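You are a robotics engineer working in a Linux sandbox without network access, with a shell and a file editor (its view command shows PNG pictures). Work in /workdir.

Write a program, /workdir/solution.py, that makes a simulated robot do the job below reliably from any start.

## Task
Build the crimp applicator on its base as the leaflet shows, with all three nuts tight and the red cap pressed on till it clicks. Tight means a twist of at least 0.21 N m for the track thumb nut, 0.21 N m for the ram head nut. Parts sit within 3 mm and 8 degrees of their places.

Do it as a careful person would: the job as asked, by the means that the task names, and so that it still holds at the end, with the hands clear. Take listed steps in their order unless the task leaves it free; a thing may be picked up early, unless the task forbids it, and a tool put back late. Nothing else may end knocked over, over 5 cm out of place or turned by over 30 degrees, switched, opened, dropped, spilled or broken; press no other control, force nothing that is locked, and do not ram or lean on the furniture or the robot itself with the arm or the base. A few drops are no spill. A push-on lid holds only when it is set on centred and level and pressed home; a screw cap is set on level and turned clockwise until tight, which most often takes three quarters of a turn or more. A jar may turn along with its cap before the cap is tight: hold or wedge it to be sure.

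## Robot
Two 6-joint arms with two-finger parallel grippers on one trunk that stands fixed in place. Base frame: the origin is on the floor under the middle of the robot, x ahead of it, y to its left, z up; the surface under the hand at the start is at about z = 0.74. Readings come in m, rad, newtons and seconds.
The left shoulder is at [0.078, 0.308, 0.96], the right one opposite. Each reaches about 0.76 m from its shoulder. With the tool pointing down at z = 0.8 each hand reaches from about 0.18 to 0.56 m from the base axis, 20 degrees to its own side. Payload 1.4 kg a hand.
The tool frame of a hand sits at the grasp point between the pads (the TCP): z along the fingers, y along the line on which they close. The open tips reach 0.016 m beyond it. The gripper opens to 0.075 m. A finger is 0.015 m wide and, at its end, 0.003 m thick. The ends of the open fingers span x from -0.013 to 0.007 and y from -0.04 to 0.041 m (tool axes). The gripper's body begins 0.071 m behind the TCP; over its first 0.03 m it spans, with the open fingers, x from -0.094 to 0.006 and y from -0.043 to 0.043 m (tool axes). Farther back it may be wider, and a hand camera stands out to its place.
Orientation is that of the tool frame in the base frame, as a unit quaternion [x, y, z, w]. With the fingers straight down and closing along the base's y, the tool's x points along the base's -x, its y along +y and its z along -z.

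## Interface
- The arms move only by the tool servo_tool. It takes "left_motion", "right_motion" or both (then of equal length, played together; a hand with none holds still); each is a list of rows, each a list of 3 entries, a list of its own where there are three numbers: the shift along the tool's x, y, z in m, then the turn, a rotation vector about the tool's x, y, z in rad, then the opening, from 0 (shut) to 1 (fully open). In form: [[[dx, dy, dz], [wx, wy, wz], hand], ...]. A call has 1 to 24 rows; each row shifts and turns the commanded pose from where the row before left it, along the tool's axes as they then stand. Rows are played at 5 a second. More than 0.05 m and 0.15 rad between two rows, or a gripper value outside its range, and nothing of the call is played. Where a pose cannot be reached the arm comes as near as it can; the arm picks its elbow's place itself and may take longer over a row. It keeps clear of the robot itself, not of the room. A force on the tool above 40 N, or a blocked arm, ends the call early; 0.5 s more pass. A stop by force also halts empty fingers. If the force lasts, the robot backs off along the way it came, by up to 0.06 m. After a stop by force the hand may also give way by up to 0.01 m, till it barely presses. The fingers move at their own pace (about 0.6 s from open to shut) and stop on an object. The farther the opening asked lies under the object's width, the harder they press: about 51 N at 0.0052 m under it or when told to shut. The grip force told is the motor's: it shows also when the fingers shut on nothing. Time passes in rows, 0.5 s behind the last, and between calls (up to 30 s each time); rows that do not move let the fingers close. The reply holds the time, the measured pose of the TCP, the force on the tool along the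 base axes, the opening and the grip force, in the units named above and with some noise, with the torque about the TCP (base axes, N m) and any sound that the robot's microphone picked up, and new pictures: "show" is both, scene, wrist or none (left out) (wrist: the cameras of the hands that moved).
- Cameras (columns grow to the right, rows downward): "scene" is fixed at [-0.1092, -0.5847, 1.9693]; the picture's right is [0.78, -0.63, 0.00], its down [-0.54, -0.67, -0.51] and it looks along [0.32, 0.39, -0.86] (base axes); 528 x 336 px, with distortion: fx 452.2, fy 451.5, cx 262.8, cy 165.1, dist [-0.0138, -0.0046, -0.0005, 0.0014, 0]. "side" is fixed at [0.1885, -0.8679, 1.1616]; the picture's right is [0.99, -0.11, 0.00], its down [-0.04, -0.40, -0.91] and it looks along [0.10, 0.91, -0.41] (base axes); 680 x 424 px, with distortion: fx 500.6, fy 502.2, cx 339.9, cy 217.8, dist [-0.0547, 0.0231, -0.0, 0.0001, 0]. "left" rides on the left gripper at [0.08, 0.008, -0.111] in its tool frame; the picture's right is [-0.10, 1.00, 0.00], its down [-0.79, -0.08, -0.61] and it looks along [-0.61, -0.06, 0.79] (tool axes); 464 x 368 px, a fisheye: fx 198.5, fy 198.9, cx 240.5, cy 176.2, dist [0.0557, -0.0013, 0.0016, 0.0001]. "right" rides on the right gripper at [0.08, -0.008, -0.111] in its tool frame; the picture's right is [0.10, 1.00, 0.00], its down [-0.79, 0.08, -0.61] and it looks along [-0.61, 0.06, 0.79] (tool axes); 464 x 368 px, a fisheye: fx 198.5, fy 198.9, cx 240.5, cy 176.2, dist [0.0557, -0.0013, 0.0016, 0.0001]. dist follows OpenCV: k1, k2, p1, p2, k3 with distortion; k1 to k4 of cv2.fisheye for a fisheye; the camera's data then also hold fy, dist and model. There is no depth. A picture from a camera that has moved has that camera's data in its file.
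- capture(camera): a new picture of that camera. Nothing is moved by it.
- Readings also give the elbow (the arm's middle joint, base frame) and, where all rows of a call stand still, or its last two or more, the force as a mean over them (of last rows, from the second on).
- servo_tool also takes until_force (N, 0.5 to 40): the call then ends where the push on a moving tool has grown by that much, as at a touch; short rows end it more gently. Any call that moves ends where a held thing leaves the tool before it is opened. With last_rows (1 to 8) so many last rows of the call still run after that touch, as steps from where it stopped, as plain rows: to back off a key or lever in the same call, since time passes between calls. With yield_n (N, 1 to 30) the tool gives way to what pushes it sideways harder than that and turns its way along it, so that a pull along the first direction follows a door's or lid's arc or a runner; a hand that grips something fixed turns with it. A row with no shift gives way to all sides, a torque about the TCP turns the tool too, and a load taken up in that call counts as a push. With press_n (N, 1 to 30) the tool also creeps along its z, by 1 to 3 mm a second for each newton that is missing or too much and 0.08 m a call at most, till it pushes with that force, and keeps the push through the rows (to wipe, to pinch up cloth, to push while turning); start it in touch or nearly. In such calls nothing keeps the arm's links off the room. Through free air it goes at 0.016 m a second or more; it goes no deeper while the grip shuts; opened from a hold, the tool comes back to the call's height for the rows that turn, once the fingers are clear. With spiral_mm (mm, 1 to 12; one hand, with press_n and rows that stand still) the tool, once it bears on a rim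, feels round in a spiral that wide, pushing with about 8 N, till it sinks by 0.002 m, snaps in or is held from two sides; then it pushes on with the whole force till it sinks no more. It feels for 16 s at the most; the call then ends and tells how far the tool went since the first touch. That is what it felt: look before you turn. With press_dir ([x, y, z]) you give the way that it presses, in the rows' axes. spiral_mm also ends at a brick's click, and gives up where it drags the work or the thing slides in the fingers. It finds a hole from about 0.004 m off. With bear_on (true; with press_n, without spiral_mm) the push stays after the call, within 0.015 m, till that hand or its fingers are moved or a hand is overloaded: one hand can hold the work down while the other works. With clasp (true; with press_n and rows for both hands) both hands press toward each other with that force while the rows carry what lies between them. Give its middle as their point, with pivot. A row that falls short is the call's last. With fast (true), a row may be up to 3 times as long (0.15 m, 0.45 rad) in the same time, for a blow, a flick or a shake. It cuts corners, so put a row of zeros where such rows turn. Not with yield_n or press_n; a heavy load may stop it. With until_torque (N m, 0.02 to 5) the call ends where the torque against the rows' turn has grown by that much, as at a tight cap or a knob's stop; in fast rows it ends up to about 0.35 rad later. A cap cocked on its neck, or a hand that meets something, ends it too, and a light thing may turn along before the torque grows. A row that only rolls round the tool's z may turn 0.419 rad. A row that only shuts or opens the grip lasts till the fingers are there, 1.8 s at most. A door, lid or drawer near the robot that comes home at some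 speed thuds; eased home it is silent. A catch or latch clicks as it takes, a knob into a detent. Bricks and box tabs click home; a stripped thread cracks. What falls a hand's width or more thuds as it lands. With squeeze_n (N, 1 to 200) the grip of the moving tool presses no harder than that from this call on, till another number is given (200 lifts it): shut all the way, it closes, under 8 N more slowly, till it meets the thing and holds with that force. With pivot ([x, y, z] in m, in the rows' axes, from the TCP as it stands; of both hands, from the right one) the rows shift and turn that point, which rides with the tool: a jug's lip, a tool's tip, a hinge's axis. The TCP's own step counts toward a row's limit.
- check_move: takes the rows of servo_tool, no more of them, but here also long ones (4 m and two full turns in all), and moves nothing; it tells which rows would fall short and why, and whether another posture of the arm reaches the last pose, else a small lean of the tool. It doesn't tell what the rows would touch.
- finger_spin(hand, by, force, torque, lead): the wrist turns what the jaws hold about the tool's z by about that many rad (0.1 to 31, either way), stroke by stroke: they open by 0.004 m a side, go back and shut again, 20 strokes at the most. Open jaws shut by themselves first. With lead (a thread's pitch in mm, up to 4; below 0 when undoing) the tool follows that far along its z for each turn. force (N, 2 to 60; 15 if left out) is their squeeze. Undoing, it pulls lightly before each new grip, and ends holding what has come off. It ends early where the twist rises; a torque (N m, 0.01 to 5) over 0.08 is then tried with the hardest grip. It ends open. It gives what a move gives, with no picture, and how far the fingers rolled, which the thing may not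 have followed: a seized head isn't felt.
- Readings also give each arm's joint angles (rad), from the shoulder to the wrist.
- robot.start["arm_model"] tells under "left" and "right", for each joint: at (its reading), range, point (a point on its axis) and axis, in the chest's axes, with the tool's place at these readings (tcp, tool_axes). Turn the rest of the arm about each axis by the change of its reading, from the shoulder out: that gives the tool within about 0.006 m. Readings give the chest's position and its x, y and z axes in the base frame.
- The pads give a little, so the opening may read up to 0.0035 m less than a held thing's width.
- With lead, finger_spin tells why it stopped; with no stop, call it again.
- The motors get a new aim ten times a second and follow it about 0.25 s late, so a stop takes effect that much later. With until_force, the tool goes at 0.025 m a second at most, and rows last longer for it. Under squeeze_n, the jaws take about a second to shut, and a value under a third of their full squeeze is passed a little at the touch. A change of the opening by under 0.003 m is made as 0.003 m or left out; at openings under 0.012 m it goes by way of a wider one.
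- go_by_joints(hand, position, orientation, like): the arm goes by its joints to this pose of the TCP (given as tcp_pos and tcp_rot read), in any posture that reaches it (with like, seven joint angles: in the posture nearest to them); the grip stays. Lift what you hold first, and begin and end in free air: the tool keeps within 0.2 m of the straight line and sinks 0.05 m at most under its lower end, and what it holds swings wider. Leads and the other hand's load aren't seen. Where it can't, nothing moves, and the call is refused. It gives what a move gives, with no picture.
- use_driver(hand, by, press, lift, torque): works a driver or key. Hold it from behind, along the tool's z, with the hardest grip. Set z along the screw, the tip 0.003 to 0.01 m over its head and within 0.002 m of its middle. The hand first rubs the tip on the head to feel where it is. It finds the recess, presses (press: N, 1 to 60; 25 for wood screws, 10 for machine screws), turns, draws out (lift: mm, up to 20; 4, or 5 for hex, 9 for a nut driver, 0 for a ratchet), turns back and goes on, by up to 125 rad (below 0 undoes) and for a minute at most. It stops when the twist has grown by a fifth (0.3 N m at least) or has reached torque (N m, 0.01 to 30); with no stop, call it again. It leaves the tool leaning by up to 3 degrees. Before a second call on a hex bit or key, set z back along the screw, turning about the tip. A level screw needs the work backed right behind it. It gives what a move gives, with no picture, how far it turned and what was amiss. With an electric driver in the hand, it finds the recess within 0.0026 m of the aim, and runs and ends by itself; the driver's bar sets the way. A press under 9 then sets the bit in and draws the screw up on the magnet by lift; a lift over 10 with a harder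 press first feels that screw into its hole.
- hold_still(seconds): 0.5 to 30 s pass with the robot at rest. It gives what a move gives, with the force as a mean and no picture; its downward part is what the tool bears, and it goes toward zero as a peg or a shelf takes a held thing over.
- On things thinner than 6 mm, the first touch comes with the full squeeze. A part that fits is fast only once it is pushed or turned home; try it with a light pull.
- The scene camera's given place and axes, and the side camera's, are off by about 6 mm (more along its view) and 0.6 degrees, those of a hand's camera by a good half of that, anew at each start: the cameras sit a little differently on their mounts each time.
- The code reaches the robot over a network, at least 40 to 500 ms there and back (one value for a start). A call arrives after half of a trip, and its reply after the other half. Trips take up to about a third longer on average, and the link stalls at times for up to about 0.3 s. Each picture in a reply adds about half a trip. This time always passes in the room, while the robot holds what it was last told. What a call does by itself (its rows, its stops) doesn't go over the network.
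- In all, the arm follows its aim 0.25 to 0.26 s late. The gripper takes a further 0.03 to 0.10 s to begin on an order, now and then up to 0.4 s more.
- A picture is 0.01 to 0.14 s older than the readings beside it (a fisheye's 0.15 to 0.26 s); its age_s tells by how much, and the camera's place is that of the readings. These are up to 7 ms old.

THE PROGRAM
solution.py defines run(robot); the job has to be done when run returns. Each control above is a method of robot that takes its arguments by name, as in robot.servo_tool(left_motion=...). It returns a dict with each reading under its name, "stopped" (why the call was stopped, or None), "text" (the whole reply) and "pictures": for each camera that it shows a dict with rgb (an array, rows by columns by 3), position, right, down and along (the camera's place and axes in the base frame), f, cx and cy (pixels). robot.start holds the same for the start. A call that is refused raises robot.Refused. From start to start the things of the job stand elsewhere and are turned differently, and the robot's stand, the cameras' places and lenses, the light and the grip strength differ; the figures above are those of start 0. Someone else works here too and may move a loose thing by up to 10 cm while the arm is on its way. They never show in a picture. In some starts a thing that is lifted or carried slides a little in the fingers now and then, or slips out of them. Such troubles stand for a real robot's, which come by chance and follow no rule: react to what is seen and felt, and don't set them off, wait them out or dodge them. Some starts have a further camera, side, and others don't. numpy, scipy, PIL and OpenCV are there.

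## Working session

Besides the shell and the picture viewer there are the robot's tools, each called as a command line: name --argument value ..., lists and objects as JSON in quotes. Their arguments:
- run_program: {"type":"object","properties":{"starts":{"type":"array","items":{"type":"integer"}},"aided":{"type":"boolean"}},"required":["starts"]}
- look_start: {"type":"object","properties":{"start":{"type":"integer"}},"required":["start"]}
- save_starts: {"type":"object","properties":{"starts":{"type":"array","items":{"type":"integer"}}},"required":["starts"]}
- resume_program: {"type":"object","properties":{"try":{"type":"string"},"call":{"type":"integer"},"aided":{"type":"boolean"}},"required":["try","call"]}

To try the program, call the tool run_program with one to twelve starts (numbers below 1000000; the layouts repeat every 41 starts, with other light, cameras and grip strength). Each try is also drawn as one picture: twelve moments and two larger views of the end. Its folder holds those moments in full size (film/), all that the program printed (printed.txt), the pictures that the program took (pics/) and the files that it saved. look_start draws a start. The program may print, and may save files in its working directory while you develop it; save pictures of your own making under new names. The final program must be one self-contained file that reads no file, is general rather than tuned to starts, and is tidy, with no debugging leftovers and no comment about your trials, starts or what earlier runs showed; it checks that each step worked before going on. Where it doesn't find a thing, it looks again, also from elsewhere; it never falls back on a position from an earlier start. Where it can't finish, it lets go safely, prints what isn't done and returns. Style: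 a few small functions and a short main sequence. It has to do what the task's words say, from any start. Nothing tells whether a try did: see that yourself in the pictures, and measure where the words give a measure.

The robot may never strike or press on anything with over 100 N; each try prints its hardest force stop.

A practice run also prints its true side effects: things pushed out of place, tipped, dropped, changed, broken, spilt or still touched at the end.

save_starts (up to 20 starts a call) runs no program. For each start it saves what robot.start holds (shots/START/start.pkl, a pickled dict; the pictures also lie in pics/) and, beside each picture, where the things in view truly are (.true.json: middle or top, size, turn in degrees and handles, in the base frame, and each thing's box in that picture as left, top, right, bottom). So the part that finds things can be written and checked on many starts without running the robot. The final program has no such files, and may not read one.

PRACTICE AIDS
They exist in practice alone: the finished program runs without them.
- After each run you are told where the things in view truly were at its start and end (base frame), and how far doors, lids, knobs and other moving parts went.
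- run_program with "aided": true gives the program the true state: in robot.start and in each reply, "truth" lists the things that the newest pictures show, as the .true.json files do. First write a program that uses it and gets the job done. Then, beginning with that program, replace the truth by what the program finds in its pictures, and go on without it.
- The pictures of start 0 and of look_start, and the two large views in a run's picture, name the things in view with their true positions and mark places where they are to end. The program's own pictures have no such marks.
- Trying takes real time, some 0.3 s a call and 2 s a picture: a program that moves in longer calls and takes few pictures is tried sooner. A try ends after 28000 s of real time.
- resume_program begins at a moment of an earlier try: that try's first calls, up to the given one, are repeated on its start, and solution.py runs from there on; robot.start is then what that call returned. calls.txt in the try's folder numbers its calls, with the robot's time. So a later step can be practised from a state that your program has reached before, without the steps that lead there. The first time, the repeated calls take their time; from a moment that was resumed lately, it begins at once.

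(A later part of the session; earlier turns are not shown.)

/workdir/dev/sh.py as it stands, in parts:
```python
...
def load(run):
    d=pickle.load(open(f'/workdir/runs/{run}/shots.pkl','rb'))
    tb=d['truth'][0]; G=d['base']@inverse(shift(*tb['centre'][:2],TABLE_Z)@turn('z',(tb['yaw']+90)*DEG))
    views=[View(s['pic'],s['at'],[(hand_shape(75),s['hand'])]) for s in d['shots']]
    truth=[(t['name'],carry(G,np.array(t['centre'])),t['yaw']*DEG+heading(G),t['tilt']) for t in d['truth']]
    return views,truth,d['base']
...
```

```bash
cd /workdir; cat src/f_calibrate.py src/g_bench.py src/i_planning.py src/j_looking.py
```

```text
# ---------------------------------------------------------------- finding the base and tuning the arms on it

def top_view(view, xs, ys, height):
    """The picture laid flat on a level plane, rows along x; NaN where the plane is not seen."""
    points = np.stack(np.broadcast_arrays(xs[:, None], ys, height), -1)
    pixels = view.project(points)
    shown = view.within(pixels)
    shown[shown] = ~hidden(view.eye, points[shown], placed_planes(view.riders), -4 * MM)
    return np.where(shown[..., None], sample(view.image, pixels), np.nan)


def dark_plates(view):
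    """Poses at which the picture shows a dark patch as large as the base, the likeliest first."""
    cell = 4 * MM
    xs, ys = np.arange(0.22, 0.80, cell), np.arange(-0.36, 0.40, cell)
    grey = np.log(top_view(view, xs, ys, TABLE_Z + PLATE_TOP * MM).mean(2) + 5)
    grey = np.nan_to_num(np.clip(grey - np.nanmedian(grey), -0.6, 0.1)).astype(np.float32)
    grid = np.stack(np.meshgrid(*[np.arange(-40, 41) * cell] * 2, indexing="ij"), -1)
    found = []
    for yaw in np.arange(-30, 31, 6) * DEG:
        outside = (np.abs(grid @ turn("z", yaw)[:2, :2]) - BASE.bounds[1, :2]).max(-1)
        inner, outer = outside < 0, (outside > 0) & (outside < 25 * MM)
        scores = cv2.filter2D(grey, -1, 0.7 * outer / outer.sum() - inner / inner.sum())
        i, j = np.unravel_index(scores.argmax(), scores.shape)
        found.append((scores.max(), shift(xs[i], ys[j], TABLE_Z) @ turn("z", yaw)))
    return [at for _, at in sorted(found, key=lambda item: -item[0])[:3]]


def fit_base(view, guesses, radius, others=()):
    doubt = spread(15, 4)
    fits = [fit(BASE, view.slid(BASE, guess, radius, others), [view], doubt, others, WIDE, view_error=spread(0.02, 0.01))
            for guess in guesses]
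    best = max(fits, key=lambda found: found.support)
    return fit(BASE, best.at, [view], doubt, others, MEDIUM, view_error=spread(0.2, 0.07))


def tuning_postures(arm, base, things, count):
    """Postures, as unlike each other as can be, from which the camera has a good view of the base."""
    joints = np.random.default_rng(0).uniform(JOINT_LOW + 0.1, JOINT_HIGH - 0.1, (60000, 6))
    hands = arm.hand_at(joints)
    distance = norm((hands @ arm.mount)[:, :3, 3] - base[:3, 3])
    keep = (distance < 0.31) & (hands[:, 2, 3] > TABLE_Z + 0.15) & (hands[:, 2, 2] < -0.6)
    keep &= arm.sign * (hands[:, 1, 3] - base[1, 3]) < 0.08
    joints, hands = joints[keep], hands[keep]
    keep = arm.would_see(hands, carry(base, BASE.points[::25])).mean(1) > 0.9
    keep &= carry(hands, hand_with_camera(75).vertices)[..., 2].min(1) > TABLE_Z + 0.135
    joints = joints[keep][arm.bulk(joints[keep], things) >= 15 * MM]
    chosen = [arm.joints]
    for _ in range(count):
        apart = norm((joints[:, None] - chosen) * [2, 2, 1.5, 1, 1.5, 0.6]).min(1)
        chosen.append(joints[apart.argmax()])
    tour = [chosen.pop(0)]
    while chosen:
        tour.append(chosen.pop(int(np.argmin(norm(np.array(chosen) - tour[-1])))))
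    return tour[1:]


def root(information):
    values, vectors = np.linalg.eigh((information + information.T) / 2)
    return (vectors * np.sqrt(np.maximum(values, 0))).T


def tune(sightings, fingers, base):
    """Sets the arms' tunings so that all their sightings agree on one level base. Returns it and the misses."""
    arms = [arm for arm in sightings if sightings[arm]]
    data = [[np.array(column) for column in zip(*sightings[arm])] for arm in arms]

    def level_base(values):
        return nudged(base, [values[0], values[1], 0, 0, 0, values[2]])

    def misses(values):
        for arm, tuning, (joints, slack, seen, _) in zip(arms, values[3:].reshape(-1, 30), data):
            cameras = arm.hand_at(joints, slack, tuning) @ nudged(arm.told_mount, tuning[24:])
            yield gap(cameras @ seen, level_base(values))

    def residuals(values):
        parts = [values[:3]]
        for arm, tuning, miss, (*_, weights) in zip(arms, values[3:].reshape(-1, 30), misses(values), data):
            parts += [tuning / TUNING_DOUBT, (weights @ miss[..., None]).ravel()]
            if arm in fingers:
                seen, weight = fingers[arm]
                parts.append(weight @ gap(nudged(arm.told_mount, tuning[24:]) @ seen, np.eye(4)))
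        return np.concatenate(parts)

    values = least_squares(residuals, np.concatenate([np.zeros(3)] + [arm.tuning for arm in arms]), loss="soft_l1",
                           f_scale=2, x_scale=np.r_[0.01, 0.01, 0.02, np.tile(TUNING_DOUBT, len(arms))], ftol=1e-4).x
    for arm, tuning in zip(arms, values[3:].reshape(-1, 30)):
        arm.tuning = tuning
    return level_base(values), np.vstack(list(misses(values)))


def fit_fingers(arm, views):
    """The hand's pose in the camera's frame, from its fingers' edges, and how firmly they tell it."""
    shape, copies = hand_shape(75), [view.moved(arm.mount) for view in views]
    starts = [view.slid(shape, np.eye(4), 16, twists=(0,)) for view in copies[:3]]
    found = max((fit(shape, np.eye(4), copies, spread(3.5, 0.5), (), WIDE, start, spread(0.02, 0.01)) for start in starts),
                key=lambda found: found.support)
    note(arm.side, "fingers", gap(found.at, np.eye(4)) * 1e3, found.support)
    blur = inverse(np.eye(6) + found.information * spread(0.3, 0.2) ** 2) @ found.information
    return inverse(arm.mount) @ found.at, root(blur)


def park(arm, things):
    goal = PARKED + [-0.45 * arm.sign, 0, 0, 0, 0, 0]
    if norm(arm.joints - goal) > 0.1:
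        arm.travel(goal, things)


def lookout(arm, step=0):
    """A posture high over the middle of the table, from which the camera looks for the base."""
    hand = shift(0.38 + 0.03 * step, -0.07 * arm.sign, 0.95) @ turn("z", 0.3 * arm.sign * step) @ turn("y", -20 * DEG)
    return arm.joints_for(hand @ FINGERS_DOWN)


def search_base(arm, things, others=()):
    for step in (0, 1, -1, 2):
        arm.travel(lookout(arm, step), things)
        view = arm.look()
        found = fit_base(view, dark_plates(view), 14, others)
        note("search", found.support, found.count, found.at[:3, 3])
        if found.support > GOOD_BASE:
            return view, found
    raise Trouble("the base is not to be seen")


GOOD_BASE = 0.25


def calibrate(arms):
    """Tunes both arms on the base and returns its pose; starts afresh if the base is moved meanwhile."""
    room = [(TABLE, shift(z=TABLE_Z)), (TRUNK, np.eye(4))]
    for arm in arms:
        arm.anchor()
        park(arm, room)
    for _ in range(4):
        sightings, fingers, base = {arm: [] for arm in arms}, {}, None
        for arm, count in ((arms[0], 9), (arms[1], 9), (arms[0], 0)):
            view, found = search_base(arm, room)
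            base = shift(*found.at[:2, 3], TABLE_Z) @ turn("z", heading(found.at)) if base is None else base
            things, views = room + [(BASE, base), (LEAFLET, base)], []
            for joints in [None] + tuning_postures(arm, base, things, count):
                if joints is not None:
                    arm.travel(joints, things)
                    view = arm.look()
                    found = fit_base(view, [base], 20 if len(views) < 5 else 8)
                note(arm.side, round(found.support, 2), found.count, gap(found.at, base) * 1e3)
                views.append(view)
                if found.support > GOOD_BASE:
                    sightings[arm].append((arm.joints, arm.slack, inverse(view.at) @ found.at, root(found.information)))
                    if len(views) == 3:
                        fingers[arm] = fit_fingers(arm, views)
                    base, misses = tune(sightings, fingers, base)
            park(arm, things)
        note("misses", misses * 1e3, *[arm.tuning.reshape(5, 6) * [[1 / DEG], [1 / DEG], [1 / DEG], [1e3], [1e3]] for arm in arms], sep="\n")
        if min(len(seen) for seen in sightings.values()) >= 8 and norm(misses[:, :3]).max() < 2.5 * MM:
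            return base
    raise Trouble("the arms could not be tuned on the base")


# ---------------------------------------------------------------- what is known of the bench

@dataclass(eq=False)
class Part:
    kind: Kind
    at: np.ndarray = None       # where it lies loose
    in_hand: np.ndarray = None  # where it is in the hand that holds it
    width: float = 0.0          # the width by which it is held

    @property
    def shape(self):
        return self.kind.shape

    @property
    def centre(self):
        return carry(self.at, self.shape.bounds.mean(0))


class Bench:
    def __init__(self, arms, base):
        self.arms, self.base, self.first_base = arms, base, base
        self.boards = [base @ LEFT_PLACE, base @ RIGHT_PLACE]
        self.loose, self.seated = [], {}

    def floor(self):
        return [(TABLE, shift(z=TABLE_Z)), (LEFT_BOARD, self.boards[0]), (RIGHT_BOARD, self.boards[1])]

    def applicator(self):
        return [(BASE, self.base)] + [(step.kind.shape, self.base @ seat) for step, seat in self.seated.items()]

    def things(self, without=None):
        """Everything that stands on the table and the boards."""
        fixed = [(TRUNK, np.eye(4)), (LEAFLET, self.first_base), (HOLDERS, self.boards[1])]
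        return fixed + self.applicator() + [(part.shape, part.at) for part in self.loose if part is not without]

    def other(self, arm):
        return self.arms[arm is self.arms[0]]

    def obstacles(self, arm, without=None):
        return self.floor() + self.things(without) + self.other(arm).zones()


# ---------------------------------------------------------------- choosing grasps

TILTS = np.arange(48) * 7.5 * DEG
DEPTHS, DEPTH_COSTS = np.array([1.5, 3.5, 6.0]) * MM, np.array([1.6, 0.5, 0.0])
BACK_OFF = np.array([0, 8, 18, 32]) * MM


@lru_cache(None)
def grasps(kind):
    """The hand's poses on a part, their widths and costs; grasps that differ only in tilt follow each other."""
    hands, widths, costs = [], [], []
    for number, (point, axis, width) in enumerate(kind.pinches):
        sides = [0] if len(kind.alike) > 1 and kind is not LEVER else [0, np.pi]
        for side, (depth, cost) in itertools.product(sides, zip(DEPTHS, DEPTH_COSTS)):
            frame = pose(np.array(point) * MM) @ turn("z", side + {"x": np.pi / 2, "y": 0}[axis]) @ FINGERS_DOWN
            poses = frame @ turn("y", TILTS) @ shift(z=depth - FINGER_TIP)
            cuts = clearance(hand_with_camera(round(width) + 8), poses, [(kind.shape, np.eye(4))]) < 2.4 * MM
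            hands.append(poses)
            widths.append(np.full(len(poses), width * MM))
            costs.append(np.where(cuts, np.inf, cost + 0.2 * number))
    return np.vstack(hands), np.concatenate(widths), np.concatenate(costs)


def posture_costs(arm, hands):
    """How awkward it is for the arm to hold its hand like this; inf where it can't."""
    costs = np.full(len(hands), np.inf)
    some = np.flatnonzero(hands[:, 2, 2] < -0.2)
    if len(some):
        joints = arm.joints_for(hands[some])
        room = np.minimum(joint_room(joints), joint_room(arm.joints_for(raised(hands[some], 0.03))) + 0.03)
        lean = np.arccos(np.clip(-hands[some, 2, 2], -1, 1))
        costs[some] = np.where(room > 0.02, 0.08 / np.maximum(room, 0.02) + (lean / (35 * DEG)) ** 2, np.inf)
    return costs


def squeeze_costs(hands, width, floor, things, lift):
    """How cramped it is for the hand to come and go there; inf where it does not fit."""
    shape = hand_with_camera(round(width / MM))
    costs = np.where(carry(hands, shape.vertices)[..., 2].min(1) > TABLE_Z + 0.7 * MM, 0.0, np.inf)
    some = np.flatnonzero(np.isfinite(costs))
    over = clearance(shape, hands[some], floor[1:], 4 * MM)
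    costs[some] = np.where(over > 0.7 * MM, 0.0, np.inf)
    beside = np.full(len(hands), 9 * MM)
    for moved in [hands @ shift(z=-way) for way in BACK_OFF] + [raised(hands, lift * share) for share in (0.3, 1)]:
        some = np.flatnonzero(np.isfinite(costs) & (beside > -1.5 * MM))
        beside[some] = np.minimum(beside[some], clearance(shape, moved[some], things, 9 * MM))
    return np.where(beside > -1.5 * MM, costs + ((9 * MM - beside) / (4 * MM)) ** 2.5, np.inf)


def hold_costs(arm, kind, at, floor, things, slack, lift, wanted=True):
    """For each grasp and each of the part's like poses: the cost of holding it there."""
    holds, widths, own = grasps(kind)
    hands = at @ kind.alike @ holds[:, None]
    costs = np.full(hands.shape[:2], np.inf)
    usable = np.isfinite(own) & wanted
    costs[usable] = posture_costs(arm, hands[usable].reshape(-1, 4, 4)).reshape(-1, len(kind.alike))
    for width in np.unique(widths):
        some = np.isfinite(costs) & (widths == width)[:, None]
        costs[some] += squeeze_costs(hands[some], width + slack, floor, things, lift)
    return costs


# ---------------------------------------------------------------- taking a closer look

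@lru_cache(None)
def lookouts(sign):
    """Many poses of the hand over the table, from which to choose where to look from."""
    low, high = (0.2, -0.62, 0.79, -2.6, -1.4, -0.4), (0.64, 0.62, 1.0, 2.6, 0.4, 0.4)
    x, y, z, yaw, pitch, roll = np.random.default_rng(0).uniform(low, high, (200000, 6)).T
    hands = shift(x, y, z) @ turn("z", yaw) @ turn("y", pitch) @ turn("x", roll) @ FINGERS_DOWN
    hands = hands[joint_room(backward(sign, hands)) > 0.1]
    rooms = [clearance(hand_with_camera(75), batch, [(TABLE, shift(z=TABLE_Z)), (TRUNK, np.eye(4))], 0.03)
             for batch in np.array_split(hands, 40)]
    return hands[np.concatenate(rooms) >= 0.03]


def vantage(arm, bench, target, eyes=(), without=None, size=15 * MM):
    """A posture from which the camera sees the target from near by, and from another side than the given eyes."""
    hands, other = lookouts(arm.sign), bench.other(arm)
    wrists, other_wrist = (poses[..., 1, :] @ inverse(WRIST_TO_TCP)[:, 3] for poses in (hands, other.hand))
    rays = target - hands[:, :3] @ arm.mount[:, 3]
    ahead = np.sum(unit(rays) * (hands[:, :3, :3] @ arm.mount[:3, 2]), 1)
    costs = norm(rays) / 0.03 + 3 * (1 - ahead) + 3 * norm(hands[:, :3, 3] - arm.hand[:3, 3])
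    costs += 0.3 * (3 - np.sum(hands[:, :3, :3] * arm.hand[:3, :3], (1, 2))) + 8 * np.maximum(unit(rays)[:, 2] + 0.5, 0)
    for eye in eyes:
        costs += 6 * np.cos(angle_between(rays, target - eye)) ** 2
    order = np.flatnonzero((ahead > 0.6) & (arm.sign * (other_wrist - wrists) > 0.12))
    order = order[np.argsort(costs[order])]
    points = target + size * np.array([(0, 0, 0), (0.8, 0, 0.5), (-0.8, 0, 0.5), (0, 0.8, 0.5), (0, -0.8, 0.5)])
    obstacles, screens = bench.obstacles(arm), placed_planes(bench.things(without) + other.body()[:1])
    found = []
    for batch in np.split(order[:6000], range(150, min(len(order), 6000), 150)):
        batch = batch[arm.would_see(hands[batch], points).all(1)]
        for things in (obstacles[-3:], obstacles[:-3]):
            batch = batch[clearance(hand_with_camera(75), hands[batch], things, 18 * MM) >= 18 * MM]
        found += [(costs[i] + 10 * hidden(target - rays[i], points, screens).mean(), i) for i in batch]
        if len(found) > 60 or (found and len(batch) and min(found)[0] <= costs[batch[-1]]):
            break
    for _, i in sorted(found):
        if joint_room(arm.joints_for(hands[i])) > 0.02:
            return arm.joints_for(hands[i])
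    raise Trouble(f"the {arm.side} camera can't get a view")


def look_at(arm, bench, target, eyes=(), without=None, size=15 * MM):
    arm.travel(vantage(arm, bench, target, eyes, without, size), bench.obstacles(arm), OPENING)
    return arm.look()
```

```bash
cd /workdir; cat dev/devtools.py dev/common3.py dev/x7.py dev/x3.py
```

```text
import pickle, time, os, sys
np.set_printoptions(precision=2, suppress=True, linewidth=220)
T0 = time.time()
NOTE_FILE = [None]


def note(*words, **kw):
    if NOTE_FILE[0] is None:
        NOTE_FILE[0] = open("log.txt", "w") if "runs" in os.getcwd() else sys.stdout
    print("%4d" % (time.time() - T0), *words, file=NOTE_FILE[0], flush=True, **kw)


def save(name, rgb):
    cv2.imwrite(name, np.ascontiguousarray(np.clip(rgb, 0, 255).astype(np.uint8)[..., ::-1]))


def tiles(ims, c):
    ims = list(ims)
    while len(ims) % c:
        ims.append(ims[0] * 0)
    return np.vstack([np.hstack(ims[i:i + c]) for i in range(0, len(ims), c)])


def closeup(view, centre, half, things=(), n=400, gamma=0.75, others=()):
    d = unit(np.asarray(centre) - view.eye)
    u = unit(np.cross(d, UP if abs(d[2]) < 0.98 else (1, 0, 0))); v = np.cross(d, u)
    g = np.linspace(-half, half, n)
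    m = view.project(centre + g[None, :, None] * u + g[:, None, None] * v).astype(np.float32)
    im = cv2.remap(view.image, m, None, cv2.INTER_CUBIC)
    im = (255 * (np.clip(im, 0, 255) / 255) ** gamma).astype(np.uint8)
    for k, (shape, at) in enumerate(things):
        P = carry(at, view.visible(shape, at, [t for j, t in enumerate(things) if j != k] + list(others))[0]) - view.eye
        P = P[P @ d > 0.01]
        P = P / (P @ d)[:, None] * norm(centre - view.eye)
        for q in (np.c_[P @ u, P @ v] + half) / (2 * half) * (n - 1):
            if np.abs(q).max() < 2000:
                cv2.circle(im, (int(q[0] * 16), int(q[1] * 16)), 13, ((0, 255, 0), (255, 0, 255), (0, 255, 255))[k % 3], -1, cv2.LINE_AA, 4)
    return im


class Counted:
    def __init__(self, robot, first=0):
        self.robot, self.calls, self.start, self.Refused, self.pics = robot, first, robot.start, robot.Refused, None

    def __getattr__(self, name):
        if name.startswith("__"):
        def call(**kw):
            self.calls += 1
            return getattr(self.robot, name)(**kw)
        return call


def checkpoint(name, bench):
    robot = bench.arms[0].robot
    state = dict(calls=robot.calls, pics=getattr(robot, "pics", None) or {s: robot.start["pictures"][s] for s in ("left", "right")}, arms=[{k: v for k, v in a.__dict__.items() if k not in ("robot", "reply", "load", "sight")} for a in bench.arms],
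                 base=bench.base, first_base=bench.first_base, boards=bench.boards, loose=[(p.kind.name, p.at) for p in bench.loose],
                 seated={STEPS.index(s): at for s, at in bench.seated.items()})
    pickle.dump(state, open(f"cp_{name}.pkl", "wb"))
    note("CHECKPOINT", name, robot.calls)


def restore(robot, path):
    state = pickle.load(open(path, "rb")) if isinstance(path, str) else path
    robot = Counted(robot, state["calls"])
    robot.pics = state.get("pics") or {s: pickle.load(open("/workdir/shots/37/start.pkl", "rb"))["pictures"][s] for s in ("left", "right")}
    arms = []
    for d in state["arms"]:
        a = Arm.__new__(Arm); a.__dict__.update(d, robot=robot, load=None, reply=robot.start); arms.append(a)
        a.sight = View(state["pics"][a.side] if "pics" in state else pickle.load(open("/workdir/shots/37/start.pkl", "rb"))["pictures"][a.side], a.told_mount)
    bench = Bench(arms, state["first_base"])
    kinds = {s.kind.name: s.kind for s in STEPS}
    bench.base, bench.boards = state["base"], state["boards"]
    bench.loose = [Part(kinds[n], at) for n, at in state["loose"]]
    bench.seated = {STEPS[i]: at for i, at in state["seated"].items()}
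    return bench


def mmdeg(step):
    return np.r_[step[:3] / MM, step[3:] / DEG]
def seeds(bench, truth, extra):
    tb = truth[0]
    G = bench.base @ inverse(shift(*tb["centre"][:2], TABLE_Z) @ turn("z", (tb["yaw"] + 90) * DEG))
    kinds = {s.kind.name: s.kind for s in STEPS}
    for t in truth[1:]:
        k = kinds[t["name"].replace("applicator ", "")]
        tilt = extra.get((t["name"], t["tilt"]), np.zeros(3))
        at = G @ pose(t["centre"]) @ nudged(turn("z", (t["yaw"] + 90) * DEG), np.r_[0, 0, 0, tilt]) @ pose(-k.shape.bounds.mean(0))
        bench.loose.append(Part(k, at))
    for k, p in extra["more"]:
        bench.loose.append(Part(k, bench.base @ pose(np.array(p) * MM)))


def level_spin(kind, at):
    if not kind.is_round:
        return at
    return at @ turn("z", np.arctan2(-at[2, 1], -at[2, 0]))


def plan_direct(bench, part, step):
    best = (np.inf,)
    holds, widths, own = grasps(part.kind)
    for arm in bench.arms:
        pick = hold_costs(arm, part.kind, part.at, bench.floor(), bench.things(part), 10 * MM, 40 * MM)
        put = hold_costs(arm, part.kind, raised(bench.base @ step.seat, 2 * MM), bench.floor(), bench.things(part), 5 * MM,
                         (step.entry - step.place[2] + 10) * MM, np.isfinite(pick.min(1)))
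        costs = pick.min(1) + put.min(1) + own
        g = costs.argmin()
        if costs[g] < best[0]:
            best = costs[g], arm, g, pick[g].argmin(), put[g].argmin()
    if len(best) == 1:
        raise Trouble("no direct plan")
    return best


def settle(arm, goal, point, tolerance=0.4 * MM, tries=5, height=10 * MM):
    for n in range(tries):
        if n:
            arm.glide(raised(goal, height), rest=0)
        arm.glide(goal, pace=4 * MM)
        miss = carry(arm.hand, point) - carry(goal, point)
        note("  settle", miss / MM, mmdeg(gap(arm.hand, goal))[3:])
        if norm(miss[:2]) < tolerance * (1 + 0.25 * n):
            break


def pick(bench, part, step, tag):
    part.at = level_spin(part.kind, part.at)
    cost, arm, g, m, m2 = plan_direct(bench, part, step)
    holds, widths, own = grasps(part.kind)
    note(part.kind.name, arm.side, "cost", cost, "pinch", g // 144, "depth", g // 48 % 3, "tilt", (g % 48 * 7.5 + 180) % 360 - 180)
    part.at = part.at @ part.kind.alike[m]
    park(bench.other(arm), bench.obstacles(bench.other(arm)))
    hover = part.at @ holds[g] @ shift(z=-0.032)
    if arm.width < 0.06:
        arm.open_to(OPENING)
    views = [look_at(arm, bench, part.centre, [(hover @ arm.mount)[:3, 3]], part)]
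    arm.travel(arm.joints_for(hover), bench.obstacles(arm), max(widths[g] + 14 * MM, 0.04))
    views.append(arm.look())
    others = bench.things(part)
    rng = np.random.default_rng(0)
    doubt = spread(4, 4)
    found = max((fit(part.shape, part.at, views, doubt, others, WIDE, nudged(part.at, rng.normal(0, 1, 6) * doubt * (i > 0))) for i in range(8)), key=lambda f: f.support)
    note("  fit", found.support, found.count, mmdeg(gap(found.at, part.at)))
    part.at = found.at
    IMS.extend(closeup(v, part.centre, 0.035, [(part.shape, part.at)], 240) for v in views)
    goal = part.at @ holds[g]
    arm.glide(goal @ shift(z=-0.024), grip=(widths[g] + 10 * MM) / OPENING)
    note("  pre", mmdeg(gap(arm.hand, goal @ shift(z=-0.024))))
    arm.glide(goal, pace=5 * MM)
    note("  at", mmdeg(gap(arm.hand, goal)), "width", arm.width / MM)
    arm.open_to(0, rest=4)
    note("  shut", mmdeg(gap(arm.hand, goal)), "width", arm.width / MM, widths[g] / MM, arm.reply[arm.side + "_grasp_force"])
    part.in_hand, part.width = inverse(arm.hand) @ part.at, widths[g]
    bench.loose.remove(part)
    arm.load = part
    view = arm.look()
    f = fit(part.shape, part.at, [view], spread(1.5, 3), others)
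    note("  held fit", f.support, f.count, mmdeg(gap(inverse(arm.hand) @ f.at, inverse(holds[g]))), mmdeg(gap(part.in_hand, inverse(holds[g]))))
    IMS.append(closeup(view, part.centre, 0.035, [(part.shape, f.at)], 240))
    part.in_hand = inverse(holds[g])
    arm.glide(raised(arm.hand, 0.045), pace=8 * MM, free=False)
    return arm, m2


def measure(bench, arm, part):
    at = arm.hand @ part.in_hand
    centre = carry(at, part.shape.bounds.mean(0))
    own = arm.look()
    f = fit(BASE, bench.base, [own], spread(2, 0.5), bench.applicator()[1:], MEDIUM, view_error=spread(0.02, 0.01))
    note("  base", round(f.support, 2), f.count, mmdeg(gap(f.at, bench.base)))
    seen = f.at
    rot = np.kron(np.eye(2), arm.hand[:3, :3])
    prior = rot @ np.diag(spread((1.5, 0.4, 0.6), (0.7, 1, 0.7)) ** -2.0) @ rot.T
    f = fit(part.shape, at, [own], prior, [(BASE, seen)], view_error=spread(0.15, 0.05))
    note("  part", round(f.support, 2), f.count, mmdeg(gap(inverse(arm.hand) @ f.at, part.in_hand)))
    part.in_hand = inverse(arm.hand) @ f.at
    IMS.extend(closeup(v, centre, 0.035, [(part.shape, f.at), (BASE, seen)], 240) for v in (own,))
    return seen


def put(bench, arm, part, step, m):
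    spin = part.kind.alike[m]
    def hand_for(base, height):
        return base @ shift(z=(height - step.place[2]) * MM) @ step.seat @ spin @ inverse(part.in_hand)
    def height(base):
        return (inverse(base) @ arm.hand @ part.in_hand @ inverse(spin))[2, 3] / MM
    arm.travel(arm.joints_for(hand_for(bench.base, step.entry + 22)), bench.obstacles(arm))
    arm.glide(hand_for(bench.base, step.entry + 10), pace=5 * MM)
    base = measure(bench, arm, part)
    point = (part.in_hand @ inverse(spin))[:3, 3]
    for attempt in range(6):
        settle(arm, hand_for(base, step.entry + 2), point)
        arm.glide(hand_for(base, step.entry - 7), pace=2 * MM, free=False)
        miss = carry(arm.hand, point) - carry(hand_for(base, step.entry), point)
        note("  down", miss / MM, "force", np.array(arm.reply[arm.side + "_wrist_force"]))
        if height(base) < step.entry - 3.5:
            break
        arm.glide(hand_for(base, step.entry + 12), pace=5 * MM, free=False)
    else:
        raise Trouble("no entry")
    arm.glide(hand_for(base, step.place[2] + 1), pace=5 * MM, free=False)
    note("  seat", mmdeg(gap(arm.hand, hand_for(base, step.place[2]))), "force", np.array(arm.reply[arm.side + "_wrist_force"]))
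    arm.open_to(part.width + 6 * MM)
    arm.load = None
    arm.glide(arm.hand @ shift(z=-0.032), pace=8 * MM, free=False)
    bench.seated[step] = step.seat
    view = arm.look()
    IMS.append(closeup(view, carry(base @ step.seat, part.shape.bounds.mean(0)), 0.035, [(part.shape, base @ step.seat)], 240))


IMS = []


def run(robot):
    bench = restore(robot, "/workdir/runs/016_start37/cp_3.pkl")
    robot = bench.arms[0].robot
    step = STEPS[4]
    part = [p for p in bench.loose if p.kind is step.kind][0]
    arm, m = pick(bench, part, step, 4)
    spin = part.kind.alike[m]
    def hand_for(base, height):
        return base @ shift(z=(height - step.place[2]) * MM) @ step.seat @ spin @ inverse(part.in_hand)
    arm.travel(arm.joints_for(hand_for(bench.base, step.entry + 22)), bench.obstacles(arm))
    arm.glide(hand_for(bench.base, step.entry + 10), pace=5 * MM)
    base = measure(bench, arm, part)
    point = (inverse(spin) if False else part.in_hand @ inverse(spin))[:3, 3]
    rng = np.random.default_rng(0)
    SH = np.array([0, 1, 0, 0, 0, 0])
    target = carry(hand_for(base, step.entry), point)
    def arc_miss():
        pts = carry(arm.hand_at(arm.joints + np.array([0, 0.01])[:, None] * SH, arm.slack), point[None])[:, 0]
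        return pts[0] + (pts[1] - pts[0]) * (target[2] - pts[0, 2]) / (pts[1, 2] - pts[0, 2]) - target, pts[0, 2] - target[2]
    for n in range(26):
        off = np.r_[rng.uniform(-2.2, 2.2, 2) * MM, 0] * (n > 5)
        q = arm.joints_for(pose(off) @ hand_for(base, step.entry))
        q = arm.joints_for(pose(off) @ hand_for(base, step.entry) @ inverse(arm.hand_at(q, 1.0)) @ arm.hand_at(q))
        up = q - 0.7 * DEG * SH
        t0 = time.time()
        arm.send(up + arm.droop + FRICTION * np.array([-2.5, -2.5, -0.5, 1, 1, 0])[:, None], rest=0)
        arm.pass_through(up - DEG)
        arm.read(arm.reply)
        err = arm.joints - up
        arm.droop = arm.droop - err * (0.8 if n == 0 else 0.4)
        pre, height = arc_miss()
        arm.send(q + arm.droop + SH * (FRICTION[1] + np.array([-0.5, 0, 0.4, 0.8])[:, None] * DEG), rest=1)
        arm.read(arm.reply)
        post = carry(arm.hand, point) - target
        note("err", err / DEG, "miss-off", (pre - off)[:2] / MM, "h %.1f" % (height / MM), "pre", pre[:2] / MM, "post", post / MM, "IN" if post[2] < -2.5 * MM else "", "%.1f" % (time.time() - t0))
        if post[2] < -1 * MM:
            arm.send([arm.joints_for(hand_for(base, step.entry + 5)) + arm.droop - SH * FRICTION], rest=0)
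    measure(bench, arm, part)
    save("sheet.png", tiles(IMS, 6))


def seeds(bench, truth, extra):
    tb = truth[0]
    G = bench.base @ inverse(shift(*tb["centre"][:2], TABLE_Z) @ turn("z", (tb["yaw"] + 90) * DEG))
    kinds = {s.kind.name: s.kind for s in STEPS}
    for t in truth[1:]:
        k = kinds[t["name"].replace("applicator ", "")]
        tilt = extra.get((t["name"], t["tilt"]), np.zeros(3))
        at = G @ pose(t["centre"]) @ nudged(turn("z", (t["yaw"] + 90) * DEG), np.r_[0, 0, 0, tilt]) @ pose(-k.shape.bounds.mean(0))
        bench.loose.append(Part(k, at))
    for k, p in extra["more"]:
        bench.loose.append(Part(k, bench.base @ pose(np.array(p) * MM)))


def level_spin(kind, at):
    if not kind.is_round:
        return at
    return at @ turn("z", np.arctan2(-at[2, 1], -at[2, 0]))


def plan_direct(bench, part, step):
    best = (np.inf,)
    holds, widths, own = grasps(part.kind)
    for arm in bench.arms:
        pick = hold_costs(arm, part.kind, part.at, bench.floor(), bench.things(part), 10 * MM, 40 * MM)
        put = hold_costs(arm, part.kind, raised(bench.base @ step.seat, 2 * MM), bench.floor(), bench.things(part), 5 * MM,
                         (step.entry - step.place[2] + 10) * MM, np.isfinite(pick.min(1)))
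        costs = pick.min(1) + put.min(1) + own
        g = costs.argmin()
        if costs[g] < best[0]:
            best = costs[g], arm, g, pick[g].argmin(), put[g].argmin()
    if len(best) == 1:
        raise Trouble("no direct plan")
    return best


def settle(arm, goal, point, tolerance=0.4 * MM, tries=5, height=10 * MM):
    for n in range(tries):
        if n:
            arm.glide(raised(goal, height), rest=0)
        arm.glide(goal, pace=4 * MM)
        miss = carry(arm.hand, point) - carry(goal, point)
        note("  settle", miss / MM, mmdeg(gap(arm.hand, goal))[3:])
        if norm(miss[:2]) < tolerance * (1 + 0.25 * n):
            break


def pick(bench, part, step, tag):
    part.at = level_spin(part.kind, part.at)
    cost, arm, g, m, m2 = plan_direct(bench, part, step)
    holds, widths, own = grasps(part.kind)
    note(part.kind.name, arm.side, "cost", cost, "pinch", g // 144, "depth", g // 48 % 3, "tilt", (g % 48 * 7.5 + 180) % 360 - 180)
    part.at = part.at @ part.kind.alike[m]
    park(bench.other(arm), bench.obstacles(bench.other(arm)))
    hover = part.at @ holds[g] @ shift(z=-0.032)
    if arm.width < 0.06:
        arm.open_to(OPENING)
    views = [look_at(arm, bench, part.centre, [(hover @ arm.mount)[:3, 3]], part)]
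    arm.travel(arm.joints_for(hover), bench.obstacles(arm), max(widths[g] + 14 * MM, 0.04))
    views.append(arm.look())
    others = bench.things(part)
    rng = np.random.default_rng(0)
    doubt = spread(4, 4)
    found = max((fit(part.shape, part.at, views, doubt, others, WIDE, nudged(part.at, rng.normal(0, 1, 6) * doubt * (i > 0))) for i in range(8)), key=lambda f: f.support)
    note("  fit", found.support, found.count, mmdeg(gap(found.at, part.at)))
    part.at = found.at
    IMS.extend(closeup(v, part.centre, 0.035, [(part.shape, part.at)], 240) for v in views)
    goal = part.at @ holds[g]
    arm.glide(goal @ shift(z=-0.024), grip=(widths[g] + 10 * MM) / OPENING)
    note("  pre", mmdeg(gap(arm.hand, goal @ shift(z=-0.024))))
    arm.glide(goal, pace=5 * MM)
    note("  at", mmdeg(gap(arm.hand, goal)), "width", arm.width / MM)
    arm.open_to(0, rest=4)
    note("  shut", mmdeg(gap(arm.hand, goal)), "width", arm.width / MM, widths[g] / MM, arm.reply[arm.side + "_grasp_force"])
    part.in_hand, part.width = inverse(arm.hand) @ part.at, widths[g]
    bench.loose.remove(part)
    arm.load = part
    view = arm.look()
    f = fit(part.shape, part.at, [view], spread(1.5, 3), others)
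    note("  held fit", f.support, f.count, mmdeg(gap(inverse(arm.hand) @ f.at, inverse(holds[g]))), mmdeg(gap(part.in_hand, inverse(holds[g]))))
    IMS.append(closeup(view, part.centre, 0.035, [(part.shape, f.at)], 240))
    part.in_hand = inverse(holds[g])
    arm.glide(raised(arm.hand, 0.045), pace=8 * MM, free=False)
    return arm, m2


def measure(bench, arm, part):
    helper = bench.other(arm)
    at = arm.hand @ part.in_hand
    centre = carry(at, part.shape.bounds.mean(0))
    own = arm.look()
    side = look_at(helper, bench, centre, [own.eye])
    for view, others in ((own, []), (side, arm.body())):
        f = fit(BASE, bench.base, [view], spread(2, 0.5), bench.applicator()[1:] + others, MEDIUM, view_error=spread(0.02, 0.01))
        note("  base", round(f.support, 2), f.count, mmdeg(gap(f.at, bench.base)))
        if view is own:
            seen = f.at
        else:
            view.at = seen @ inverse(f.at) @ view.at
    side.riders = side.riders + arm.body()[:1]
    rot = np.kron(np.eye(2), arm.hand[:3, :3])
    prior = rot @ np.diag(spread((2, 0.6, 2), (1.5, 4, 1.5)) ** -2.0) @ rot.T
    for views in ([own], [side], [own, side]):
        f = fit(part.shape, at, views, prior, [(BASE, seen)], view_error=spread(0.15, 0.05))
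        note("  part", round(f.support, 2), f.count, mmdeg(gap(inverse(arm.hand) @ f.at, part.in_hand)))
    part.in_hand = inverse(arm.hand) @ f.at
    IMS.extend(closeup(v, centre, 0.035, [(part.shape, f.at), (BASE, seen)], 240) for v in (own, side))
    return seen


def put(bench, arm, part, step, m):
    spin = part.kind.alike[m]
    def hand_for(base, height):
        return base @ shift(z=(height - step.place[2]) * MM) @ step.seat @ spin @ inverse(part.in_hand)
    def height(base):
        return (inverse(base) @ arm.hand @ part.in_hand @ inverse(spin))[2, 3] / MM
    arm.travel(arm.joints_for(hand_for(bench.base, step.entry + 22)), bench.obstacles(arm))
    arm.glide(hand_for(bench.base, step.entry + 10), pace=5 * MM)
    base = measure(bench, arm, part)
    point = (part.in_hand @ inverse(spin))[:3, 3]
    for attempt in range(6):
        settle(arm, hand_for(base, step.entry + 2), point)
        arm.glide(hand_for(base, step.entry - 7), pace=2 * MM, free=False)
        miss = carry(arm.hand, point) - carry(hand_for(base, step.entry), point)
        note("  down", miss / MM, "force", np.array(arm.reply[arm.side + "_wrist_force"]))
        if height(base) < step.entry - 3.5:
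            break
        arm.glide(hand_for(base, step.entry + 12), pace=5 * MM, free=False)
    else:
        raise Trouble("no entry")
    arm.glide(hand_for(base, step.place[2] + 1), pace=5 * MM, free=False)
    note("  seat", mmdeg(gap(arm.hand, hand_for(base, step.place[2]))), "force", np.array(arm.reply[arm.side + "_wrist_force"]))
    arm.open_to(part.width + 6 * MM)
    arm.load = None
    arm.glide(arm.hand @ shift(z=-0.032), pace=8 * MM, free=False)
    bench.seated[step] = step.seat
    view = arm.look()
    IMS.append(closeup(view, carry(base @ step.seat, part.shape.bounds.mean(0)), 0.035, [(part.shape, base @ step.seat)], 240))


IMS = []


def run(robot):
    robot = Counted(robot)
    arms = [Arm(robot, "left"), Arm(robot, "right")]
    bench = Bench(arms, calibrate(arms))
    seeds(bench, robot.start["truth"], {("track spacer", 32): (0, -32 * DEG, 0), ("feed track", 16): (0, -16 * DEG, 0), ("wire dial", 17): (-17 * DEG, 0, 0),
          "more": [(THUMB_NUT, (-20, 244, 8)), (THUMB_NUT, (-9, 160, 8)), (CAP, (143, 105, 0)), (HEAD_NUT, (-220, -405, 0)), (GUARD, (-87, -346, 10))]})
    checkpoint("start", bench)
    for i in (0, 2, 3, 4, 5):
        step = STEPS[i]
        try:
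            part = [p for p in bench.loose if p.kind is step.kind][0]
            arm, m = pick(bench, part, step, i)
            put(bench, arm, part, step, m)
            checkpoint(str(i), bench)
        except Trouble as e:
            note("TROUBLE", e)
            if any(a.load for a in arms):
                break
        finally:
            if IMS:
                save("sheet.png", tiles(IMS, 6))
```

View /workdir/start0/pics/000_scene.png

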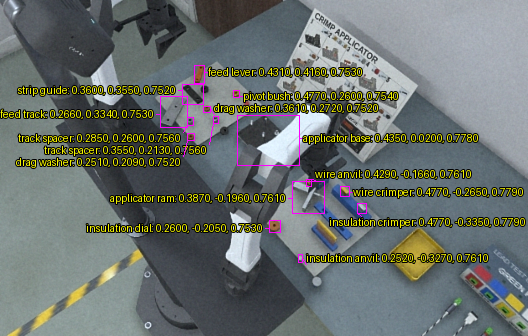

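```bash
cd /workdir; ls -t v | head -80 | tr '\n' ' '; ls runs; ls runs/024_start37; cat runs/024_start37/log.txt | head -50
```

```text
a.png b.png basepar.pkl fit7.pkl leaf.pkl d.png c.png 004_start0
005_start0
006_start4
007_start0
008_start41
009_start41
010_start11
011_start33
012_start33
013_start33
014_start33
014_start37
015_start37
016_start37
017_start37
018_start37
019_start37
020_start37
021_start37
022_start37
023_start37
024_start37
calls.txt
film
film.png
log.txt
pics
printed.txt
sheet.png
solution.py
   4 track spacer left cost 1.033593187232856 pinch 0 depth 1 tilt 0.0
  17   fit 0.43873199387588124 154 [-1.43  0.6   1.29 -0.63 -2.28 -0.07]
  17   pre [ 2.19 -1.49  2.15 -0.09 -0.12 -0.26]
  18   at [-0.21  0.23 -0.57  0.03  0.29  0.12] width 29.6
  19   shut [-0.25  0.17 -0.65  0.03  0.3   0.19] width 18.7 19.8 55.5
  19   held fit 0.5818134620199005 47 [-0.15  0.12 -0.79 -0.66 -0.28  0.19] [-0.42  0.04 -0.63 -0.13 -0.27  0.19]
  24   base 0.49 461 [-1.07 -1.59  0.13 -0.11 -0.07 -0.1 ]
  24   part 0.54 48 [-0.52  0.13 -0.12  0.09 -0.06  0.  ]
  26 err [-0.02 -0.19  0.03  0.03 -0.13 -0.15] miss-off [0.01 0.27] h 6.7 pre [0.01 0.27] post [ 0.83 -0.75  2.26]  1.9
  28 err [-0.16 -0.1   0.3  -0.22 -0.01 -0.11] miss-off [-0.73 -1.06] h 4.9 pre [-0.73 -1.06] post [ 0.46 -1.26  2.41]  1.9
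  30 err [-0.11 -0.28  0.07  0.18 -0.05 -0.21] miss-off [-1.21 -0.36] h 7.3 pre [-1.21 -0.36] post [ 1.39 -1.56  2.23]  1.9
  32 err [-0.06 -0.04  0.09 -0.07  0.09  0.2 ] miss-off [-0.55 -0.59] h 5.4 pre [-0.55 -0.59] post [ 0.88 -1.41  2.15]  2.0
  34 err [ 0.03 -0.07  0.5  -0.16 -0.01 -0.13] miss-off [-1.    0.69] h 3.9 pre [-1.    0.69] post [ 0.83 -0.5   2.12]  2.0
  36 err [ 0.01 -0.25  0.05 -0.27 -0.    0.1 ] miss-off [ 0.96 -0.31] h 7.1 pre [ 0.96 -0.31] post [-0.68  0.73 -7.54] IN 1.9
  38 err [ 0.04  0.07 -0.03 -0.16  0.09  0.14] miss-off [ 0.74 -0.21] h 5.1 pre [ 2.31 -2.26] post [ 2.84 -2.83  2.42]  1.9
  40 err [-0.11  0.14 -0.19  0.11 -0.05  0.02] miss-off [-0.13 -0.75] h 5.1 pre [ 0.88 -2.17] post [ 1.85 -2.66  2.14]  1.9
  42 err [-0.05 -0.02  0.    0.05 -0.13 -0.22] miss-off [-0.08  0.02] h 5.5 pre [1.52 0.2 ] post [ 2.61 -0.78  1.89]  1.9
  44 err [ 0.13  0.34 -0.22  0.23  0.09  0.19] miss-off [0.1  0.77] h 3.8 pre [-0.78  0.43] post [ 1.05 -0.72  2.21]  2.0
  46 err [ 0.14 -0.16  0.19 -0.08  0.08  0.1 ] miss-off [-0.01  0.94] h 6.0 pre [-2.09 -0.71] post [-0.62 -2.08  2.43]  2.1
  48 err [-0.13 -0.36  0.47 -0.4   0.06 -0.11] miss-off [-0.65 -1.1 ] h 6.2 pre [ 0.1  -0.45] post [ 1.12 -0.67  2.03]  1.9
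  50 err [-0.04  0.11 -0.3   0.16  0.09  0.23] miss-off [ 0.05 -0.62] h 6.0 pre [ 0.55 -1.14] post [ 1.71 -1.4   2.36]  2.0
  52 err [-0.2   0.08  0.25 -0.51 -0.13 -0.27] miss-off [ 0.77 -1.69] h 3.6 pre [2.96 0.43] post [3.   1.11 1.94]  1.9
  54 err [ 0.06  0.15 -0.38  0.36 -0.05  0.  ] miss-off [0.26 0.64] h 5.9 pre [1.07 1.3 ] post [2.55 0.24 2.06]  1.9
  56 err [-0.02  0.18 -0.24  0.04  0.08  0.11] miss-off [ 0.45 -0.62] h 5.1 pre [ 1.28 -1.11] post [ 2.12 -1.03  2.06]  2.0
  58 err [ 0.02 -0.22  0.48 -0.22 -0.13 -0.03] miss-off [-0.66  0.86] h 5.0 pre [-2.26  1.84] post [-1.13  0.78 -6.94] IN 1.8
  60 err [ 0.07 -0.47  0.68 -0.34  0.1  -0.02] miss-off [-1.01  0.68] h 6.3 pre [-0.9  -0.15] post [-1.02  0.22 -7.76] IN 1.7
  62 err [-0.15  0.23 -0.42 -0.01 -0.03 -0.19] miss-off [ 1.24 -1.76] h 5.4 pre [ 1.18 -0.05] post [-0.51  1.05 -5.81] IN 1.8
  65 err [-0.02 -0.08 -0.06  0.07 -0.16 -0.13] miss-off [0.21 0.26] h 6.3 pre [ 2.12 -0.37] post [ 2.73 -0.96  1.93]  1.9
  66 err [-0.1   0.09 -0.29  0.25 -0.12 -0.11] miss-off [-0.06 -0.46] h 5.9 pre [ 0.26 -1.24] post [ 1.98 -1.5   1.98]  1.9
  69 err [-0.11 -0.03  0.39 -0.38  0.    0.15] miss-off [-0.39 -0.74] h 4.0 pre [ 0.02 -1.46] post [ 0.78 -0.84  2.32]  2.2
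  71 err [-0.11  0.13  0.34 -0.13  0.19 -0.17] miss-off [-1.35 -1.07] h 3.1 pre [-1.83  0.64] post [-0.74  2.18 -7.02] IN 2.3
  74 err [ 0.13 -0.18  0.19  0.08 -0.02  0.1 ] miss-off [-0.55  1.46] h 6.0 pre [-1.75  2.  ] post [-1.03  1.56 -7.68] IN 2.1
  76 err [ 0.01  0.12 -0.37  0.25  0.08  0.02] miss-off [ 0.31 -0.28] h 6.1 pre [-1.52  1.19] post [-0.59  1.28 -6.29] IN 1.9
  79 err [ 0.03  0.09  0.44 -0.61 -0.01  0.07] miss-off [ 0.98 -0.13] h 2.8 pre [ 2.24 -1.28] post [ 2.34 -1.37  2.08]  2.3
  80   base 0.5 454 [-0.98 -1.01 -0.26 -0.05 -0.08  0.03]
  80   part 0.62 47 [-0.07 -0.03  0.06  0.05 -0.15  0.  ]
```

```bash
cd /workdir; python -c "
import pickle
d=pickle.load(open('v/leaf.pkl','rb'))
print(type(d), len(d) if hasattr(d,'__len__') else '')
try:
  print([type(x) for x in d][:5])
except Exception as e: print(e)
"; ls runs/006_start4/pics | head -50; ls pics | head; cat runs/016_start37/calls.txt | sed -n 45,60p | cut -c1-200
```

```text
<class 'list'> 15
[<class 'numpy.ndarray'>, <class 'numpy.ndarray'>, <class 'numpy.ndarray'>, <class 'numpy.ndarray'>, <class 'numpy.ndarray'>]
000_left.json
000_left.png
000_right.json
000_right.png
000_scene.json
000_scene.png
000_side.json
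000_side.png
002_right.json
002_right.png
005_right.json
005_right.png
007_right.json
007_right.png
010_right.json
010_right.png
012_right.json
012_right.png
015_right.json
015_right.png
017_right.json
017_right.png
020_right.json
020_right.png
022_right.json
022_right.png
025_right.json
025_right.png
028_right.json
028_right.png
030_right.json
030_right.png
033_right.json
033_right.png
036_right.json
036_right.png
038_right.json
038_right.png
041_right.json
041_right.png
043_right.json
043_right.png
046_right.json
046_right.png
048_left.json
048_left.png
051_left.json
051_left.png
053_left.json
053_left.png
45 69.6 s capture
46 73.2 s servo_tool
47 76.6 s servo_tool
48 76.9 s capture
49 80.9 s servo_tool
50 83.9 s servo_tool
51 88.2 s servo_tool
52 88.5 s capture
53 94.4 s servo_tool
54 95.7 s servo_tool
55 96.0 s capture
56 97.7 s servo_tool
57 100.0 s servo_tool
58 101.9 s servo_tool
59 102.2 s capture
60 104.8 s servo_tool
```

```bash
cd /workdir; python - <<'E'
import json
for s in (37,):
    t=json.load(open(f'shots/{s}/pics/000_scene.true.json')) if False else None
import glob
print(glob.glob('shots/37/*'),glob.glob('shots/37/*/*'))
E
```

```text
['shots/37/start.pkl', 'shots/37/pics'] ['shots/37/pics/000_scene.png', 'shots/37/pics/000_left.json', 'shots/37/pics/000_left.png', 'shots/37/pics/000_side.true.json', 'shots/37/pics/000_scene.json', 'shots/37/pics/000_scene.true.json', 'shots/37/pics/000_right.true.json', 'shots/37/pics/000_right.png', 'shots/37/pics/000_left.true.json', 'shots/37/pics/000_side.json', 'shots/37/pics/000_right.json', 'shots/37/pics/000_side.png']
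```

```bash
cd /workdir; python -c "
import pickle,cv2,numpy as np
d=pickle.load(open('v/leaf.pkl','rb'))
print([x.shape for x in d], d[0].dtype)
im=np.median(np.array([x for x in d if x.shape==d[0].shape]),0)
cv2.imwrite('v/a.png',np.clip(im,0,255).astype(np.uint8)[...,::-1])
"; ls runs/007_start0/*.png runs/008_start41/*.png runs/009_start41/*.png runs/010_start11/*.png
```

```text
[(1060, 1450, 3), (1060, 1450, 3), (1060, 1450, 3), (1060, 1450, 3), (1060, 1450, 3), (1060, 1450, 3), (1060, 1450, 3), (1060, 1450, 3), (1060, 1450, 3), (1060, 1450, 3), (1060, 1450, 3), (1060, 1450, 3), (1060, 1450, 3), (1060, 1450, 3), (1060, 1450, 3)] uint8
runs/007_start0/film.png
runs/008_start41/film.png
runs/009_start41/film.png
runs/010_start11/film.png
```

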